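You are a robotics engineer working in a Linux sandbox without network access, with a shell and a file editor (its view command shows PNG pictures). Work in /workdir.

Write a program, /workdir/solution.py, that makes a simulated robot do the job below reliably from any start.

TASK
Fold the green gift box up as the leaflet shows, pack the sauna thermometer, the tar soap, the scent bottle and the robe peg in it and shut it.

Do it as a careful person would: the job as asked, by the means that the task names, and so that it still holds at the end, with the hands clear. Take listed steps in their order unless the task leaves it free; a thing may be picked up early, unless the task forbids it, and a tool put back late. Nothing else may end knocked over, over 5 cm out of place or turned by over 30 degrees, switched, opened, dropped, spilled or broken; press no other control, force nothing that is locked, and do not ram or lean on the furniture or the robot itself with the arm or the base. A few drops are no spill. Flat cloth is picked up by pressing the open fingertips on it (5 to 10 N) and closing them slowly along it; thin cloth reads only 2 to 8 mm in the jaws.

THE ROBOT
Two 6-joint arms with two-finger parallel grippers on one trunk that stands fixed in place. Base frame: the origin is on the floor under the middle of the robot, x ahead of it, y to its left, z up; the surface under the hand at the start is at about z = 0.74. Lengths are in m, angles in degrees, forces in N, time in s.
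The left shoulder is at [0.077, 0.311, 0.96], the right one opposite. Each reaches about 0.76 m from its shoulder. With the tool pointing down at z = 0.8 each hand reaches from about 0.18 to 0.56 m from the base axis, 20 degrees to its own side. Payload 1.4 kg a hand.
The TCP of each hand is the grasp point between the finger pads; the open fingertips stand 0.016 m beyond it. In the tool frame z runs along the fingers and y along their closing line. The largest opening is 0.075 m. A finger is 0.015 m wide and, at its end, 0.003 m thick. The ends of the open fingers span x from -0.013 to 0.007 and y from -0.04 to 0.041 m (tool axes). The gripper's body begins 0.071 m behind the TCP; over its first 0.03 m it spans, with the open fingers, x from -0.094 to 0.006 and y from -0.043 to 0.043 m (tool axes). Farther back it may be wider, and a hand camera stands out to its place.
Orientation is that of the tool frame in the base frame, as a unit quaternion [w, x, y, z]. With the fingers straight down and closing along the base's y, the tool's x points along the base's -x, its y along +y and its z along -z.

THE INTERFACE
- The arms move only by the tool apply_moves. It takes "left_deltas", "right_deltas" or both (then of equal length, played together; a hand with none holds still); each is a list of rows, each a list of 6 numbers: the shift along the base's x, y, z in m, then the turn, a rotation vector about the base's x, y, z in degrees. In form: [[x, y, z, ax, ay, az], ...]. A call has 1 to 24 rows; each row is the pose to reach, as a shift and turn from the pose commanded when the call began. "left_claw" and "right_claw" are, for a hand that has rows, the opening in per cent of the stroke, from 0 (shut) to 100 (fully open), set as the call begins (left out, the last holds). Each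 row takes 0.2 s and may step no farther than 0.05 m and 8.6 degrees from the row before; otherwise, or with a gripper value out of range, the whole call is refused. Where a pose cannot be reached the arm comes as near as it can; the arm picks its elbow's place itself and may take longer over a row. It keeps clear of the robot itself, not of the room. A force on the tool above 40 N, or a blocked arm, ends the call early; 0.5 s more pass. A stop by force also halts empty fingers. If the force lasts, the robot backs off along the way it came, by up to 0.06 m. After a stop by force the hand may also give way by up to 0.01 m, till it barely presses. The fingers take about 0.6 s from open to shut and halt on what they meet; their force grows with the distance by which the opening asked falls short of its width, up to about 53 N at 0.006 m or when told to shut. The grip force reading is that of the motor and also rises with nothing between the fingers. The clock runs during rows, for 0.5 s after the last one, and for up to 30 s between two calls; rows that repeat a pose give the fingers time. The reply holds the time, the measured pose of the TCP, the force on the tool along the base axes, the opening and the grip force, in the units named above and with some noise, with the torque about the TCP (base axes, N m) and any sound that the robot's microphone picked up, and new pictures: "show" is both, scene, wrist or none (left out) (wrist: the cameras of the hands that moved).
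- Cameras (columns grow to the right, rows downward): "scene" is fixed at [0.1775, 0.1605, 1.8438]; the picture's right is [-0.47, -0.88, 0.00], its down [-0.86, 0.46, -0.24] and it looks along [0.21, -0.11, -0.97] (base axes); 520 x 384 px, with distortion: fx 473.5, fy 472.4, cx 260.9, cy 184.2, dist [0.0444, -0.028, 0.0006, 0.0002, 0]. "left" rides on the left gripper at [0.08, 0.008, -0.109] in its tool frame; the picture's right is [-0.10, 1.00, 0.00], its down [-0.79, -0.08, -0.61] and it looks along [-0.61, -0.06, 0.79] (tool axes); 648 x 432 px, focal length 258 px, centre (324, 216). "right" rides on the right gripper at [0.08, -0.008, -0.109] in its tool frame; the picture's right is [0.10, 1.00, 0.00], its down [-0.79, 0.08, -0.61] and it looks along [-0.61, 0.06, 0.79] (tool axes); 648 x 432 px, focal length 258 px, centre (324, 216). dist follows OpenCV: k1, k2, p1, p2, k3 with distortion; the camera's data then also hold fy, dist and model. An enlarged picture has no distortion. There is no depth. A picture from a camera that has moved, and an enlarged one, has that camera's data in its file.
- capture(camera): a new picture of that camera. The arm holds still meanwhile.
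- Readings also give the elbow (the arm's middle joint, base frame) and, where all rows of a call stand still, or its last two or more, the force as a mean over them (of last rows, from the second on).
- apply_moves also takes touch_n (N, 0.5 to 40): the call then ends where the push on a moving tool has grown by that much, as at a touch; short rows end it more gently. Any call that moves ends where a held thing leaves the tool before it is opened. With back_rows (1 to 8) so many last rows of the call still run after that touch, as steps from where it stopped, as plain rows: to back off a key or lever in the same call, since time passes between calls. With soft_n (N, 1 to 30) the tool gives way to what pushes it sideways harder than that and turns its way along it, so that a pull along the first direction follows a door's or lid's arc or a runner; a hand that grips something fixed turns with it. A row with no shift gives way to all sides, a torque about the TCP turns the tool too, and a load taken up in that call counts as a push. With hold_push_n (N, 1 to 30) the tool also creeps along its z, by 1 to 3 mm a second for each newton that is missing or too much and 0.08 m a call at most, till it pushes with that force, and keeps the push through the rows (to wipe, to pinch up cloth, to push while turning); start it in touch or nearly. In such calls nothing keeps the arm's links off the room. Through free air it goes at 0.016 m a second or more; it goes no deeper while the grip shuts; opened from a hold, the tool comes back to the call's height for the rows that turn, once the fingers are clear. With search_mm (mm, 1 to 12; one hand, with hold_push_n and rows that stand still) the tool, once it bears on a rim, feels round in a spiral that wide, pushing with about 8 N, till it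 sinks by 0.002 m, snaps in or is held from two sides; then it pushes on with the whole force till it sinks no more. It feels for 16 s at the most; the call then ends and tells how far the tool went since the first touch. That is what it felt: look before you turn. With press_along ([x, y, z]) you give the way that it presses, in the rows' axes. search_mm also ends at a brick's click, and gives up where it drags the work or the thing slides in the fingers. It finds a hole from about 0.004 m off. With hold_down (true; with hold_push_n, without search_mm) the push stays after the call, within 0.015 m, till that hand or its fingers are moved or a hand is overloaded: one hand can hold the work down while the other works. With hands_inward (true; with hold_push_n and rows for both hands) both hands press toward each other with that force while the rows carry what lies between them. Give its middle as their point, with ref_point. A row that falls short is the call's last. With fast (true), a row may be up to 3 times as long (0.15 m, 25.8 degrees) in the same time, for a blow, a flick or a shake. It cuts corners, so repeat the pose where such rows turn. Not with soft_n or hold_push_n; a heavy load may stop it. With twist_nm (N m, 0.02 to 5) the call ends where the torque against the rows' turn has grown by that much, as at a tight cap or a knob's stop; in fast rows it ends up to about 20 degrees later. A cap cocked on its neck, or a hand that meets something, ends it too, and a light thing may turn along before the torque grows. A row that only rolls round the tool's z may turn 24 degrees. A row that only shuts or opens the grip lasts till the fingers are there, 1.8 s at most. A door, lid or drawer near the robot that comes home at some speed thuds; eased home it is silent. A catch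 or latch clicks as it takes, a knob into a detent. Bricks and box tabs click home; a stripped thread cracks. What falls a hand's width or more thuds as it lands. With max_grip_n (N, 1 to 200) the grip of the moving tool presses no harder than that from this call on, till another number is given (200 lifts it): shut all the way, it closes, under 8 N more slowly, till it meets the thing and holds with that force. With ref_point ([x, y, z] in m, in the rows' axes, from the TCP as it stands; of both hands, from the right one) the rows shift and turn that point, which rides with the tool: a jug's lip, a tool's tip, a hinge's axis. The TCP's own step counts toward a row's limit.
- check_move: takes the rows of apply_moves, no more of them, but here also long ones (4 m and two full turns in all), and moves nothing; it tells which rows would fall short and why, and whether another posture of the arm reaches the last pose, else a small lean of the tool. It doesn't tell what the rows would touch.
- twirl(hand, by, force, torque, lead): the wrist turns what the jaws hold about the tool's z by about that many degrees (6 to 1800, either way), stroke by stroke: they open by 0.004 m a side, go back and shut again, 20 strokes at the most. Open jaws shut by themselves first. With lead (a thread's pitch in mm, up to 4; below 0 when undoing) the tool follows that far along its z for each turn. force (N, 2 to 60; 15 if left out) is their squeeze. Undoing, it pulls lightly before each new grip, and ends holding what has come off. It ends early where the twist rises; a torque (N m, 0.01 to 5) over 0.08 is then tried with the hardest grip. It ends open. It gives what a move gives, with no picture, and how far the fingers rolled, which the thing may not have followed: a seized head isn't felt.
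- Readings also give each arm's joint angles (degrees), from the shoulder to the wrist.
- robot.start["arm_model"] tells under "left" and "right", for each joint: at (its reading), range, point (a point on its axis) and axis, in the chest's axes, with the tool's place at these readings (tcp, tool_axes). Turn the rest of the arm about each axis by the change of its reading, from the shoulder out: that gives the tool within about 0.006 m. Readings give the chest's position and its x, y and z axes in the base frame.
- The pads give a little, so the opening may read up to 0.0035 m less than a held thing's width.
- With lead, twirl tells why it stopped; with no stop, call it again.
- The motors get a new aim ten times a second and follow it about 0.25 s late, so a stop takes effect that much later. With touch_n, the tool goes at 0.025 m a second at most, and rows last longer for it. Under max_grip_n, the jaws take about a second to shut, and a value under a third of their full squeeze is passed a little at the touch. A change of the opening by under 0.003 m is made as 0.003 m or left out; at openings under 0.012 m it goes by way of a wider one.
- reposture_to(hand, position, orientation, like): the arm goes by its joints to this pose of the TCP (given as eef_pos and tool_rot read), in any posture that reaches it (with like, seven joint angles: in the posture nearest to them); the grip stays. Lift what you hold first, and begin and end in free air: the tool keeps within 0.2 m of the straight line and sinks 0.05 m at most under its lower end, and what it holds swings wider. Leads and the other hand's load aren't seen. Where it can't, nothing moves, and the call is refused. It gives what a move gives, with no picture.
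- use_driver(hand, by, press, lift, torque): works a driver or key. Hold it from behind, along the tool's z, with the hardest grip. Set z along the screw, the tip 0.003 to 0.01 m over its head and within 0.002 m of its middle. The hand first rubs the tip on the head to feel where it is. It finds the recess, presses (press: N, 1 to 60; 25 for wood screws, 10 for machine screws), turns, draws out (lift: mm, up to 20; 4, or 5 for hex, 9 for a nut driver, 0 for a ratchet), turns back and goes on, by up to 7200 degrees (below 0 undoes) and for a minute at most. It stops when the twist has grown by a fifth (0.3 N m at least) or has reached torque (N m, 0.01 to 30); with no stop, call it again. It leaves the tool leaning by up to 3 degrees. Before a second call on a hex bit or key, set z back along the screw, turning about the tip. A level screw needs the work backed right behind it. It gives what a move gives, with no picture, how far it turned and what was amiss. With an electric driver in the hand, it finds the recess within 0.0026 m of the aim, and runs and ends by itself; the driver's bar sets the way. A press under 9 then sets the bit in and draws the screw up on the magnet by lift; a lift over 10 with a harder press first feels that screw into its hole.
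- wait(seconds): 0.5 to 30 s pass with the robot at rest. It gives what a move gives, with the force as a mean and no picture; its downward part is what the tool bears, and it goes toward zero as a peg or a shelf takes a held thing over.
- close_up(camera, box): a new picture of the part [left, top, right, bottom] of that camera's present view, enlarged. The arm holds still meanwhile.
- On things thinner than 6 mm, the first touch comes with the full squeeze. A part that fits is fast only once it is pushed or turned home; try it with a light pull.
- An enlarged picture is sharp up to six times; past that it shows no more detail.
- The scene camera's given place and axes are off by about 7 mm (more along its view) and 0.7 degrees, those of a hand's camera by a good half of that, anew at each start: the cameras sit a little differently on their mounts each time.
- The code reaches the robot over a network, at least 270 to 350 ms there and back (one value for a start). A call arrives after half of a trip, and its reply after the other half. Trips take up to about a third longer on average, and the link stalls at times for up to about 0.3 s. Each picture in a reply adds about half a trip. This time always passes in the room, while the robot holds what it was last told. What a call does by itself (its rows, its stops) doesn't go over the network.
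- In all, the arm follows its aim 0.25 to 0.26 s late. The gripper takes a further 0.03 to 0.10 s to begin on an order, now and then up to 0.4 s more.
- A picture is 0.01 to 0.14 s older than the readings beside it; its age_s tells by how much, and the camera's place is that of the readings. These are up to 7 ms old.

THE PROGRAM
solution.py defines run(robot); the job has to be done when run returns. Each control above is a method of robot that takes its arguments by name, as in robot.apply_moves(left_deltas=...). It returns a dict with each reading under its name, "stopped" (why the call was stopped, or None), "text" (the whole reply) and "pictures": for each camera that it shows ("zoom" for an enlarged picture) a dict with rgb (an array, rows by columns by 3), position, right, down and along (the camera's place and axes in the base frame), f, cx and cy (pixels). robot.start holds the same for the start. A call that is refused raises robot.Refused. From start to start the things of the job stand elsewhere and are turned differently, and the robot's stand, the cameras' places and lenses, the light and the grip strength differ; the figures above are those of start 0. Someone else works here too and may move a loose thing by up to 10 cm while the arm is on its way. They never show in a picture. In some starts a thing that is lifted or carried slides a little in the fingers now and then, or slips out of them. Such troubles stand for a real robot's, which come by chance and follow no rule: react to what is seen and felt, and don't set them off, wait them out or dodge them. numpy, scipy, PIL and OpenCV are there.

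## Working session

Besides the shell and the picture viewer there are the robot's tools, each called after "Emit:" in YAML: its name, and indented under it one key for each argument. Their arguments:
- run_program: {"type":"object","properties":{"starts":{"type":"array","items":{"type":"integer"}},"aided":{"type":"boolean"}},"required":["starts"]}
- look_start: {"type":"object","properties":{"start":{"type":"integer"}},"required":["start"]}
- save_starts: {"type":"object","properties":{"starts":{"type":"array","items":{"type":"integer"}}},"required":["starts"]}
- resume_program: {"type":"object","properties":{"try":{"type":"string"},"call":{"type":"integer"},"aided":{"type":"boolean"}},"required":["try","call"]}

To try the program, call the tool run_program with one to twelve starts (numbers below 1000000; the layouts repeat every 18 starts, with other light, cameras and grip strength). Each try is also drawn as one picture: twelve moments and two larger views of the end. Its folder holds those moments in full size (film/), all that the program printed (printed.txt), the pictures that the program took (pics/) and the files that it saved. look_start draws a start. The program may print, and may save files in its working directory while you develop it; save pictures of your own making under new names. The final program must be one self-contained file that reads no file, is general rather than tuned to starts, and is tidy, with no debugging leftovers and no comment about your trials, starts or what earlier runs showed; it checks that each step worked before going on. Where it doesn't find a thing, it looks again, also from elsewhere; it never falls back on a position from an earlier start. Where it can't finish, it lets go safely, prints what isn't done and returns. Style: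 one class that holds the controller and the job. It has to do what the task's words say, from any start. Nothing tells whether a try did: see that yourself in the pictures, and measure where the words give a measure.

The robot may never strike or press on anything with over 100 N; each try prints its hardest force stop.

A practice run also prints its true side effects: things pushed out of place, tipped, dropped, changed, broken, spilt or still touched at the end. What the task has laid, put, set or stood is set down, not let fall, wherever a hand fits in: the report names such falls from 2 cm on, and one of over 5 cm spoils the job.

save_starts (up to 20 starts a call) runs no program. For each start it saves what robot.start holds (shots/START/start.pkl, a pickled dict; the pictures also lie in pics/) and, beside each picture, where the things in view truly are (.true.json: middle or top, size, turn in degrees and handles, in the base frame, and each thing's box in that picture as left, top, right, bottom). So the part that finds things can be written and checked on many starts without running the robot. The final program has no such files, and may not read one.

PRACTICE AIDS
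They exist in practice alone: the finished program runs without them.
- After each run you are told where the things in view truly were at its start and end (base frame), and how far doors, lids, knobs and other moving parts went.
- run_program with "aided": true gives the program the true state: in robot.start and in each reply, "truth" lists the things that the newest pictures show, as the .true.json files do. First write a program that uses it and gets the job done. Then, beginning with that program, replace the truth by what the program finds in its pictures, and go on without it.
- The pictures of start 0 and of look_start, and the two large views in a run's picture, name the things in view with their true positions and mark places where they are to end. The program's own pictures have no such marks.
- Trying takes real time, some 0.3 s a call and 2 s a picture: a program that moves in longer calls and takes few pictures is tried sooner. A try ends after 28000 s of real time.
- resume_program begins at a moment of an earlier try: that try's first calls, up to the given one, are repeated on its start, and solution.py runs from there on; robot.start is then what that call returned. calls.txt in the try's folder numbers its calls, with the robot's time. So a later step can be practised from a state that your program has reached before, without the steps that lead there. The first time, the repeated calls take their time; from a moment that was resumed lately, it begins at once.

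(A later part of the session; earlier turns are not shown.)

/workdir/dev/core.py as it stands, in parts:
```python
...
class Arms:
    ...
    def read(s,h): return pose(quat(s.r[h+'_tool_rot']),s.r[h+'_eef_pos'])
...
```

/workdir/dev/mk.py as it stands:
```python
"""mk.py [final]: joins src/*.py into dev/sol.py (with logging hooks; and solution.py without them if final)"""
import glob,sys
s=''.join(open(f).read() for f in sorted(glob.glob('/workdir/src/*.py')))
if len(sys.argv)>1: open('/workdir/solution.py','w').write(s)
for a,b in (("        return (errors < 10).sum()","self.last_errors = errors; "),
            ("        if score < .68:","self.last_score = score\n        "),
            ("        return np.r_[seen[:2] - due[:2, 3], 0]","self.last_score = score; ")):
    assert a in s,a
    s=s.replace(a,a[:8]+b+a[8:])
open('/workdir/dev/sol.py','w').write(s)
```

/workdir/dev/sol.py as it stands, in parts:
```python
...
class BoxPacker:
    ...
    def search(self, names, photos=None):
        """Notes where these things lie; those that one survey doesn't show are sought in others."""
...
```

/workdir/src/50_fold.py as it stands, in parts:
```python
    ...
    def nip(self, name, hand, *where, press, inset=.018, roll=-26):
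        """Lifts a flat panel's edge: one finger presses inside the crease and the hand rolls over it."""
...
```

Emit:
run_program:
  starts: [421,422,424,439,457]
  aided: false

```text
start 421: the program ran to its end; ended at 1332 s after 566 calls; force stops 0; side effects: none; picture: runs/151_start421/film.png
truly, at the start (base frame, m): green gift box middle [0.347, 0.041, 0.741], turned -173.0 degrees; sauna thermometer middle [0.426, 0.404, 0.752], turned -173.0 degrees; green gift box inside top [0.347, 0.04, 0.743], turned -173.0 degrees; tar soap middle [0.325, 0.31, 0.752], turned -125.0 degrees; scent bottle middle [0.332, -0.353, 0.752], turned 179.0 degrees; robe peg middle [0.576, -0.272, 0.755], turned 136.0 degrees; green gift box inner wall middle [0.328, 0.2, 0.741], turned to -0.0 degrees (shut 90.0, open 0.0); green gift box wall top middle [0.331, 0.174, 0.741], turned to -0.0 degrees (shut 90.0, open 0.0); green gift box front wall middle [0.334, 0.146, 0.741], turned to -0.0 degrees (shut 90.0, open 0.0); green gift box left front ear middle [0.459, 0.162, 0.741], turned to -0.0 degrees (shut 90.0, open 0.0); green gift box right front ear middle [0.21, 0.134, 0.741], turned to -0.0 degrees (shut 90.0, open 0.0); green gift box left side middle [0.471, 0.056, 0.741], turned to 0.0 degrees (shut 90.0, open 0.0); green gift box lid flap middle [0.381, -0.259, 0.741], turned to 0.0 degrees (shut 90.0, open 0.0); green gift box right side middle [0.222, 0.027, 0.741], turned to 0.0 degrees (shut 90.0, open 0.0); leaflet middle [0.672, 0.061, 0.873], turned -79.0 degrees; green gift box back wall middle [0.359, -0.064, 0.741], turned to -0.0 degrees (shut 90.0, open 0.0)
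truly, at the end (base frame, m): green gift box middle [0.366, 0.001, 0.741], turned 179.0 degrees; green gift box inside top [0.366, 0.0, 0.743], turned 179.0 degrees; green gift box wall top middle [0.367, 0.08, 0.789], turned to 94.7 degrees (shut 90.0, open 0.0); green gift box front wall middle [0.368, 0.083, 0.766], turned to 89.4 degrees (shut 90.0, open 0.0); green gift box back wall middle [0.365, -0.081, 0.766], turned to 87.5 degrees (shut 90.0, open 0.0); green gift box inner wall middle [0.367, 0.076, 0.765], turned to 84.5 degrees (shut 90.0, open 0.0); green gift box lid flap middle [0.367, 0.072, 0.763], turned to 84.8 degrees (shut 90.0, open 0.0); green gift box left back ear middle [0.44, -0.078, 0.766], turned to 89.4 degrees (shut 90.0, open 0.0); green gift box lid middle [0.366, -0.006, 0.786], turned to 94.8 degrees (shut 90.0, open 0.0)
truly, parts that move: green gift box inner wall turns from 90 (shut) to 0 (open) degrees: -0 at the start, -0 to 110.3 on the way, 84.5 at the end; green gift box wall top turns from 90 (shut) to 0 (open) degrees: -0 at the start, -0.3 to 97.4 on the way, 94.7 at the end; green gift box front wall turns from 90 (shut) to 0 (open) degrees: -0 at the start, -0.6 to 90.6 on the way, 89.4 at the end; green gift box left front ear turns from 90 (shut) to 0 (open) degrees: -0 at the start, -62.7 to 159.2 on the way, 89.6 at the end; green gift box right front ear turns from 90 (shut) to 0 (open) degrees: -0 at the start, -74.3 to 162.8 on the way, 89.6 at the end; green gift box left side turns from 90 (shut) to 0 (open) degrees: 0 at the start, 0 to 156.7 on the way, 89.8 at the end; green gift box lid flap turns from 90 (shut) to 0 (open) degrees: 0 at the start, 0 to 121.5 on the way, 84.8 at the end; green gift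 box right side turns from 90 (shut) to 0 (open) degrees: 0 at the start, 0 to 159.6 on the way, 91.4 at the end

start 422: the program ran to its end; ended at 1420 s after 625 calls; force stops 0; side effects: none; picture: runs/151_start422/film.png
truly, at the start (base frame, m): green gift box middle [0.41, 0.033, 0.741], turned -175.0 degrees; sauna thermometer middle [0.527, 0.305, 0.752], turned -162.0 degrees; green gift box inside top [0.41, 0.031, 0.743], turned -175.0 degrees; tar soap middle [0.351, 0.326, 0.752], turned 142.0 degrees; scent bottle middle [0.442, -0.377, 0.752], turned 161.0 degrees; robe peg middle [0.246, -0.259, 0.755], turned -102.0 degrees; green gift box right front ear middle [0.275, 0.129, 0.741], turned to -0.0 degrees (shut 90.0, open 0.0); green gift box front wall middle [0.4, 0.139, 0.741], turned to -0.0 degrees (shut 90.0, open 0.0); green gift box right side middle [0.285, 0.022, 0.741], turned to 0.0 degrees (shut 90.0, open 0.0); green gift box wall top middle [0.398, 0.166, 0.741], turned to -0.0 degrees (shut 90.0, open 0.0); green gift box inner wall middle [0.395, 0.193, 0.741], turned to -0.0 degrees (shut 90.0, open 0.0); green gift box right lid wing middle [0.314, -0.186, 0.741], turned to 0.0 degrees (shut 90.0, open 0.0); green gift box right back ear middle [0.294, -0.083, 0.741], turned to 0.0 degrees (shut 90.0, open 0.0); green gift box lid middle [0.428, -0.172, 0.741], turned to 0.0 degrees (shut 90.0, open 0.0); green gift box back wall middle [0.419, -0.072, 0.741], turned to -0.0 degrees (shut 90.0, open 0.0); green gift box lid flap middle [0.437, -0.268, 0.741], turned to 0.0 degrees (shut 90.0, open 0.0)
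truly, at the end (base frame, m): green gift box middle [0.338, 0.02, 0.741], turned -177.0 degrees; green gift box inside top [0.338, 0.019, 0.743], turned -177.0 degrees; green gift box wall top middle [0.334, 0.099, 0.79], turned to 88.6 degrees (shut 90.0, open 0.0); green gift box front wall middle [0.334, 0.102, 0.766], turned to 89.4 degrees (shut 90.0, open 0.0); green gift box inner wall middle [0.334, 0.095, 0.766], turned to 91.4 degrees (shut 90.0, open 0.0); green gift box lid flap middle [0.335, 0.091, 0.764], turned to 84.0 degrees (shut 90.0, open 0.0); green gift box back wall middle [0.342, -0.062, 0.766], turned to 87.5 degrees (shut 90.0, open 0.0); green gift box lid middle [0.338, 0.013, 0.786], turned to 94.7 degrees (shut 90.0, open 0.0); green gift box right side middle [0.237, 0.016, 0.766], turned to 91.4 degrees (shut 90.0, open 0.0)
truly, parts that move: green gift box right front ear turns from 90 (shut) to 0 (open) degrees: -0 at the start, -75.1 to 161 on the way, 89.6 at the end; green gift box front wall turns from 90 (shut) to 0 (open) degrees: -0 at the start, -0.6 to 90.6 on the way, 89.4 at the end; green gift box right side turns from 90 (shut) to 0 (open) degrees: 0 at the start, 0 to 159.9 on the way, 91.4 at the end; green gift box wall top turns from 90 (shut) to 0 (open) degrees: -0 at the start, -0.3 to 97.7 on the way, 88.6 at the end; green gift box inner wall turns from 90 (shut) to 0 (open) degrees: -0 at the start, -0.4 to 109.4 on the way, 91.4 at the end; green gift box right lid wing turns from 90 (shut) to 0 (open) degrees: 0 at the start, 0 to 162.5 on the way, 93.1 at the end; green gift box right back ear turns from 90 (shut) to 0 (open) degrees: 0 at the start, -75.1 to 161.6 on the way, 89.5 at the end; green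 gift box lid turns from 90 (shut) to 0 (open) degrees: 0 at the start, -0.6 to 94.9 on the way, 94.7 at the end

start 424: the program ran to its end; ended at 1304 s after 561 calls; force stops 1, the hardest at 40 N; side effects: none; picture: runs/151_start424/film.png
truly, at the start (base frame, m): green gift box middle [0.371, -0.048, 0.741], turned -178.0 degrees; sauna thermometer middle [0.454, 0.31, 0.752], turned 174.0 degrees; green gift box inside top [0.371, -0.05, 0.743], turned -178.0 degrees; tar soap middle [0.556, 0.216, 0.752], turned -146.0 degrees; scent bottle middle [0.398, -0.431, 0.752], turned -150.0 degrees; robe peg middle [0.629, -0.374, 0.755], turned -124.0 degrees; green gift box wall top middle [0.366, 0.085, 0.741], turned to -0.0 degrees (shut 90.0, open 0.0); green gift box front wall middle [0.367, 0.058, 0.741], turned to -0.0 degrees (shut 90.0, open 0.0); green gift box inner wall middle [0.365, 0.112, 0.741], turned to -0.0 degrees (shut 90.0, open 0.0); green gift box right front ear middle [0.241, 0.055, 0.741], turned to -0.0 degrees (shut 90.0, open 0.0); green gift box lid middle [0.378, -0.254, 0.741], turned to 0.0 degrees (shut 90.0, open 0.0); green gift box right lid wing middle [0.263, -0.262, 0.741], turned to 0.0 degrees (shut 90.0, open 0.0); green gift box back wall middle [0.375, -0.154, 0.741], turned to -0.0 degrees (shut 90.0, open 0.0); green gift box right back ear middle [0.249, -0.158, 0.741], turned to 0.0 degrees (shut 90.0, open 0.0); green gift box right side middle [0.245, -0.053, 0.741], turned to 0.0 degrees (shut 90.0, open 0.0); green gift box left front ear middle [0.492, 0.064, 0.741], turned to -0.0 degrees (shut 90.0, open 0.0)
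truly, at the end (base frame, m): green gift box middle [0.36, 0.003, 0.741], turned -180.0 degrees; green gift box inside top [0.36, 0.001, 0.743], turned -180.0 degrees; green gift box wall top middle [0.359, 0.081, 0.79], turned to 88.9 degrees (shut 90.0, open 0.0); green gift box back wall middle [0.36, -0.08, 0.766], turned to 87.5 degrees (shut 90.0, open 0.0); green gift box front wall middle [0.359, 0.085, 0.766], turned to 89.5 degrees (shut 90.0, open 0.0); green gift box inner wall middle [0.359, 0.078, 0.766], turned to 91.6 degrees (shut 90.0, open 0.0); green gift box lid flap middle [0.359, 0.073, 0.764], turned to 83.3 degrees (shut 90.0, open 0.0); green gift box left back ear middle [0.434, -0.075, 0.765], turned to 89.5 degrees (shut 90.0, open 0.0); green gift box lid middle [0.36, -0.004, 0.786], turned to 94.8 degrees (shut 90.0, open 0.0)
truly, parts that move: green gift box wall top turns from 90 (shut) to 0 (open) degrees: -0 at the start, -0.3 to 97.8 on the way, 88.9 at the end; green gift box front wall turns from 90 (shut) to 0 (open) degrees: -0 at the start, -1.6 to 90.6 on the way, 89.5 at the end; green gift box inner wall turns from 90 (shut) to 0 (open) degrees: -0 at the start, -0 to 109 on the way, 91.6 at the end; green gift box right front ear turns from 90 (shut) to 0 (open) degrees: -0 at the start, -77.3 to 160.9 on the way, 89.6 at the end; green gift box lid turns from 90 (shut) to 0 (open) degrees: 0 at the start, -0.4 to 94.9 on the way, 94.8 at the end; green gift box right lid wing turns from 90 (shut) to 0 (open) degrees: 0 at the start, 0 to 167.3 on the way, 95.9 at the end; green gift box back wall turns from 90 (shut) to 0 (open) degrees: -0 at the start, -1.4 to 90.6 on the way, 87.5 at the end; green gift box right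 back ear turns from 90 (shut) to 0 (open) degrees: 0 at the start, -77.3 to 162.8 on the way, 89.5 at the end

start 439: the program ran to its end; ended at 1377 s after 574 calls; force stops 1, the hardest at 40 N; side effects: none; picture: runs/151_start439/film.png
truly, at the start (base frame, m): green gift box middle [0.347, 0.041, 0.741], turned -173.0 degrees; sauna thermometer middle [0.426, 0.403, 0.752], turned -173.0 degrees; green gift box inside top [0.347, 0.039, 0.743], turned -173.0 degrees; tar soap middle [0.326, 0.31, 0.752], turned -125.0 degrees; scent bottle middle [0.332, -0.353, 0.752], turned 179.0 degrees; robe peg middle [0.576, -0.272, 0.755], turned 136.0 degrees; green gift box lid middle [0.37, -0.164, 0.741], turned to 0.0 degrees (shut 90.0, open 0.0); green gift box right lid wing middle [0.256, -0.18, 0.741], turned to 0.0 degrees (shut 90.0, open 0.0); green gift box back wall middle [0.359, -0.064, 0.741], turned to -0.0 degrees (shut 90.0, open 0.0); green gift box right back ear middle [0.234, -0.078, 0.741], turned to 0.0 degrees (shut 90.0, open 0.0); green gift box inner wall middle [0.328, 0.2, 0.741], turned to -0.0 degrees (shut 90.0, open 0.0); green gift box wall top middle [0.331, 0.173, 0.741], turned to -0.0 degrees (shut 90.0, open 0.0); green gift box front wall middle [0.334, 0.146, 0.741], turned to -0.0 degrees (shut 90.0, open 0.0); green gift box lid flap middle [0.381, -0.259, 0.741], turned to 0.0 degrees (shut 90.0, open 0.0); green gift box left front ear middle [0.459, 0.162, 0.741], turned to -0.0 degrees (shut 90.0, open 0.0); green gift box left lid wing middle [0.485, -0.154, 0.741], turned to 0.0 degrees (shut 90.0, open 0.0)
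truly, at the end (base frame, m): green gift box middle [0.363, 0.004, 0.741], turned 180.0 degrees; green gift box inside top [0.363, 0.003, 0.743], turned 180.0 degrees; green gift box wall top middle [0.363, 0.083, 0.789], turned to 93.3 degrees (shut 90.0, open 0.0); green gift box front wall middle [0.363, 0.086, 0.766], turned to 89.4 degrees (shut 90.0, open 0.0); green gift box back wall middle [0.363, -0.078, 0.766], turned to 87.5 degrees (shut 90.0, open 0.0); green gift box inner wall middle [0.363, 0.079, 0.766], turned to 85.9 degrees (shut 90.0, open 0.0); green gift box lid flap middle [0.363, 0.074, 0.764], turned to 84.9 degrees (shut 90.0, open 0.0); green gift box left back ear middle [0.437, -0.074, 0.765], turned to 89.5 degrees (shut 90.0, open 0.0); green gift box lid middle [0.363, -0.003, 0.786], turned to 94.8 degrees (shut 90.0, open 0.0)
truly, parts that move: green gift box lid turns from 90 (shut) to 0 (open) degrees: 0 at the start, -0.4 to 94.9 on the way, 94.8 at the end; green gift box right lid wing turns from 90 (shut) to 0 (open) degrees: 0 at the start, 0 to 162.2 on the way, 93.4 at the end; green gift box back wall turns from 90 (shut) to 0 (open) degrees: -0 at the start, -1.5 to 90.6 on the way, 87.5 at the end; green gift box right back ear turns from 90 (shut) to 0 (open) degrees: 0 at the start, -75 to 163 on the way, 89.5 at the end; green gift box inner wall turns from 90 (shut) to 0 (open) degrees: -0 at the start, -0.3 to 109.5 on the way, 85.9 at the end; green gift box wall top turns from 90 (shut) to 0 (open) degrees: -0 at the start, -0.2 to 97.8 on the way, 93.3 at the end; green gift box front wall turns from 90 (shut) to 0 (open) degrees: -0 at the start, -1.4 to 90.6 on the way, 89.4 at the end; green gift box lid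 flap turns from 90 (shut) to 0 (open) degrees: 0 at the start, 0 to 123.4 on the way, 84.9 at the end

start 457: the program ran to its end; ended at 1306 s after 567 calls; force stops 0; side effects: none; picture: runs/151_start457/film.png
truly, at the start (base frame, m): green gift box middle [0.347, 0.041, 0.741], turned -173.0 degrees; sauna thermometer middle [0.426, 0.404, 0.752], turned -173.0 degrees; green gift box inside top [0.347, 0.04, 0.743], turned -173.0 degrees; tar soap middle [0.325, 0.31, 0.752], turned -125.0 degrees; scent bottle middle [0.332, -0.353, 0.752], turned 179.0 degrees; robe peg middle [0.576, -0.272, 0.755], turned 136.0 degrees; green gift box back wall middle [0.359, -0.064, 0.741], turned to -0.0 degrees (shut 90.0, open 0.0); green gift box lid middle [0.37, -0.164, 0.741], turned to 0.0 degrees (shut 90.0, open 0.0); green gift box right back ear middle [0.234, -0.078, 0.741], turned to 0.0 degrees (shut 90.0, open 0.0); green gift box right lid wing middle [0.256, -0.18, 0.741], turned to 0.0 degrees (shut 90.0, open 0.0); green gift box front wall middle [0.334, 0.146, 0.741], turned to -0.0 degrees (shut 90.0, open 0.0); green gift box wall top middle [0.331, 0.174, 0.741], turned to -0.0 degrees (shut 90.0, open 0.0); green gift box lid flap middle [0.381, -0.259, 0.741], turned to 0.0 degrees (shut 90.0, open 0.0); green gift box inner wall middle [0.328, 0.2, 0.741], turned to -0.0 degrees (shut 90.0, open 0.0); green gift box right side middle [0.222, 0.027, 0.741], turned to 0.0 degrees (shut 90.0, open 0.0); green gift box left lid wing middle [0.485, -0.153, 0.741], turned to 0.0 degrees (shut 90.0, open 0.0)
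truly, at the end (base frame, m): green gift box middle [0.366, 0.004, 0.741], turned 180.0 degrees; green gift box inside top [0.366, 0.003, 0.743], turned 180.0 degrees; green gift box wall top middle [0.367, 0.083, 0.79], turned to 88.6 degrees (shut 90.0, open 0.0); green gift box front wall middle [0.367, 0.086, 0.766], turned to 89.5 degrees (shut 90.0, open 0.0); green gift box inner wall middle [0.367, 0.08, 0.766], turned to 91.9 degrees (shut 90.0, open 0.0); green gift box back wall middle [0.366, -0.078, 0.766], turned to 87.5 degrees (shut 90.0, open 0.0); green gift box lid flap middle [0.367, 0.075, 0.765], turned to 83.7 degrees (shut 90.0, open 0.0); green gift box left back ear middle [0.441, -0.074, 0.766], turned to 89.4 degrees (shut 90.0, open 0.0); green gift box lid middle [0.366, -0.003, 0.787], turned to 94.4 degrees (shut 90.0, open 0.0)
truly, parts that move: green gift box back wall turns from 90 (shut) to 0 (open) degrees: -0 at the start, -1.5 to 90.5 on the way, 87.5 at the end; green gift box lid turns from 90 (shut) to 0 (open) degrees: 0 at the start, -0.4 to 94.9 on the way, 94.4 at the end; green gift box right back ear turns from 90 (shut) to 0 (open) degrees: 0 at the start, -75.8 to 163.6 on the way, 89.5 at the end; green gift box right lid wing turns from 90 (shut) to 0 (open) degrees: 0 at the start, 0 to 165.3 on the way, 94.7 at the end; green gift box front wall turns from 90 (shut) to 0 (open) degrees: -0 at the start, -1.1 to 90.6 on the way, 89.5 at the end; green gift box wall top turns from 90 (shut) to 0 (open) degrees: -0 at the start, -0.3 to 97.6 on the way, 88.6 at the end; green gift box lid flap turns from 90 (shut) to 0 (open) degrees: 0 at the start, 0 to 121 on the way, 83.7 at the end; green gift box inner wall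 turns from 90 (shut) to 0 (open) degrees: -0 at the start, -0.4 to 109.4 on the way, 91.9 at the end
```

```bash
cd /workdir && cp bak/solution_run149.py solution.py; W=260 tools/sm 151 | grep -v "^==.*XXX" | sed 's/s[0-9]*@[0-9]* //g'; python3 tools/st 151; grep -h "thing be peg" runs/151_start421/log.txt | head -12
```

```text
== 151_start421 end@566 
== 151_start422 end@625 
[117 275s] TROUBLE stopped in row 3 (left hand): the held thing left the tool | carry:1418>send:635
[589 1338s] TROUBLE stopped in row 8 (left hand): the held thing left the tool | act:1950>shut_lid:1922>send:635
== 151_start424 end@561 
[142 345s] TROUBLE stopped in row 2 (right hand): the force on the tool passed its limit at 40 N (the readings are from after the stop) | fold:1649>nip:1565>send:635
== 151_start439 end@574 
[391 946s] TROUBLE stopped in row 1 (right hand): the force on the tool passed its limit at 40 N (the readings are from after the stop) | fold:1649>nip:1566>send:635
== 151_start457 end@567 
median       64   45    3   40   36   43   41   61   36   35   23   10   21   20   19   20   34    4    1
151_421     64   60    3   40   35   43   41   61   36   35   23   10   19   19   19   19   34    4    1 
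151_422     65   76    4   32   36   43   41   61   35   48   23   10   19   19   39   19   50    4    1 
151_424     62   30    4   32   50   43   41   61   36   35   23   10   20   19   19   37   34    4    1 
151_439     64   60    3   32   36   43   41   61   36   50   23   10   19   19   19   19   34    4    1 
151_457     64   60    3   40   36   43   41   61   36   35   23   10   19   19   19   19   34    4    1 
[64 141s] thing be peg 10 0.86 
[81 207s] thing be peg 1 0.87 
[83 211s] thing be peg 1 0.89 
[94 232s] thing be peg 1 0.89 
[510 1200s] thing be peg 1 0.89 
[512 1203s] thing be peg 1 0.87 
[524 1229s] thing be peg 1 0.75 
```

```bash
cd /workdir
python3 - <<'E'
import re
s=open('/workdir/src/50_fold.py').read()
for n in ['nip','pad','crease']:
    m=re.search(r'    def %s\(.*?(?=\n    (def|@|#) )'%n,s,re.S)
    print(m.group(0))
E
grep -n -A12 "^EDGES" src/10_head.py
grep -B5 -A1 "TROUBLE" runs/151_start424/log.txt | cut -c1-150; grep -B5 -A1 "TROUBLE" runs/151_start439/log.txt | cut -c1-150; grep -h "TROUBLE.*passed its limit" runs/14[4-8]*/log.txt runs/13[4-9]*/log.txt | sed 's/stopped in //; s/: the force.*|//; s/attempt:[0-9]*>//; s/>move.*//' | cut -c1-110
```

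```text
    def nip(self, name, hand, *where, press, inset=.018, roll=-26):
        """Lifts a flat panel's edge: one finger presses inside the crease and the hand rolls over it."""
        crease = self.crease(name, *where)
        span = inset + crease.length
        opening = min(STROKE, span + .008)

        def aim(width, roll, force=0, torque=0, up=CARD):
            return self.pad(crease, -1, -inset, up, width, roll, (-2 * (torque > 0), -force), torque)

        self.approach({hand: aim(opening, -5)[0]}, {hand: opening})
        self.go(hand, aim(opening, 2.5, up=.008), aim(opening, 2.5), aim(opening, 2.5, press))
        self.go(hand, aim(span + .001, 3, press), jaw=span - .016, grip=7, hold=1)
        self.go(hand, aim(span, 3, press), grip=10.5)
        width = self.arms[hand].width
        self.go(hand, aim(width, 3, press), aim(width, -2, press, .2), aim(width - .001, roll / 2, press - 1, .3),
                aim(width - .003, roll, press - 5, .3), grip=16, step=.03, turn=7, ramp=9)
        self.go(hand, aim(STROKE, -8, 8), aim(STROKE, -5, up=.008), aim(STROKE, -5, up=.07),
                jaw=STROKE, grip=200, step=.02, turn=8)
        self.angles[name] = 12

    def pad(crease, side, out, up, width, roll, force=(0, 0), torque=0):
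        """An aim that puts the outer (side 1) or inner (side -1) fingertip at a spot by a crease."""
        turn = rotation(Y * roll) @ rotation(X * crease.lean) @ np.stack([Y * crease.finger, X * crease.finger, -Z], 1)
        spot = [out, 0, up + .007 * abs(sincos(crease.lean)[0])]
        frame = crease.frame @ pose(turn, spot) @ shift(0, -side * crease.finger * width / 2, 0)
        return pushing(frame, crease.frame[:3, ::2] @ force, apply(crease.frame, spot), -crease.frame[:3, 1] * torque)

    def crease(self, name, along=0, finger=1, lean=0):
        """A crease on the table as a hand works at it: x points out over the flat panel and z up.

        finger is 1 if the finger on the tool's +y is the outer one; lean is about the closing line.
        """
        panel = PANELS[name]
        out = np.cross(Z, panel.axis)
        frame = pose(np.stack([out, np.cross(Z, out), Z], 1), panel.pivot * [1, 1, 0] + np.abs(panel.axis) * along)
        rim = PANELS['inner wall' if name == 'wall top' else name].outline
        return SimpleNamespace(frame=self.box @ frame, finger=finger, lean=lean,
                               length=(rim @ out[:2]).max() - panel.pivot @ out)

    @staticmethod
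371:EDGES = {
372-    'far side': Edge('far side', (84, 95), 22, (L, -.045, 1, 0), (L, -.045, 1, -17), (8, 0), 17,
373-                     (.02, .018), (-55, 33, 80), 20),
374-    'near side': Edge('near side', (84, 95), 20, (R, .03, 1, 0), (L, -.01, -1, 10), (8, 22), 17,
375-                      (-.04, .02), (40, 33, 95), 20),
376-    'far wing': Edge('far wing', (93, 99), 22, (L, .2, 1, 0), (L, .198, 1, -17), (8, 0), 6,
377-                     (.019, .258), (-62, 27, 80), 20),
378-    'near wing': Edge('near wing', (93, 97), 19, (R, .2, 1, 0), (L, .195, -1, 20), (8, 22), 6,
379-                      (-.015, .26), (-10, 35, 78), 18),
380-    'flap': Edge('near wing', (42, 50), 22, (R, 0, -1, 0), (R, 0, -1, 0), (12, 0), 4, (0, .185), (0, 35, -90), 18)}
381-
382-# How far a panel is swept over, and where it then comes to rest.
383-SPRING_BACK = ((80, 102, 130, 153, 160, 172), (38, 53, 76, 89, 96, 104))
[135 330s] ~ shif08  l[0 -1 0]w28F3
[138 334s] seen 0.385,0.048,173 ns=1 nfe=0 nbe=-1
[141 343s] ~ nip:64  r[2 -1 3]w74F24
[142 345s] TEXT ['stopped in row 2 (right hand): the force on the tool passed its limit at 40 N (the readings are from after the stop); the commanded 
[142 345s] ~ nip:65  r[0 0 0]w68F2
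[142 345s] TROUBLE stopped in row 2 (right hand): the force on the tool passed its limit at 40 N (the readings are from after the stop); the commanded
[143 346s] ~ let_03  l[0 0 0]w20F1
[386 933s] seen 0.386,0.246,175 nw=-3
[389 943s] ~ nip:64  r[1 -1 -1]w66F21
[390 944s] ~ nip:65  r[4 0 -1]w64F20
[391 946s] TEXT ['stopped in row 1 (right hand): the force on the tool passed its limit at 40 N (the readings are from after the stop); the commanded 
[391 946s] ~ nip:66  r[0 0 0]w55F2
[391 946s] TROUBLE stopped in row 1 (right hand): the force on the tool passed its limit at 40 N (the readings are from after the stop); the commanded
[392 947s] ~ let_03  l[0 0 0]w75F1
[431 1066s] TROUBLE row 6 (right hand) fold:1639>nip:1558>go:637
[143 351s] TROUBLE row 1 (left hand) fold:1639>nip:1556>go:637
[321 782s] TROUBLE row 5 (right hand) act:1841>roll_front:1809>go_front:1712>go:637
[184 459s] TROUBLE row 1 (right hand) fold:1646>nip:1563>go:637
[393 949s] TROUBLE row 7 (left hand) fold:1637>sweep:1596>step:1577
[422 985s] TROUBLE row 5 (left hand) pull:1385>go:637
[484 1148s] TROUBLE row 3 (left hand) pull:1385>go:637
[483 1158s] TROUBLE row 5 (left hand) pull:13>pull:1386>go:637
[557 1350s] TROUBLE row 5 (left hand) pull:13>pull:1386>go:637
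```

```bash
cd /workdir && python3 dev/mk.py final && python3 -m py_compile solution.py && cp solution.py bak/solution_run152.py && awk 'length>120' solution.py | wc -l
```

```text
0
```

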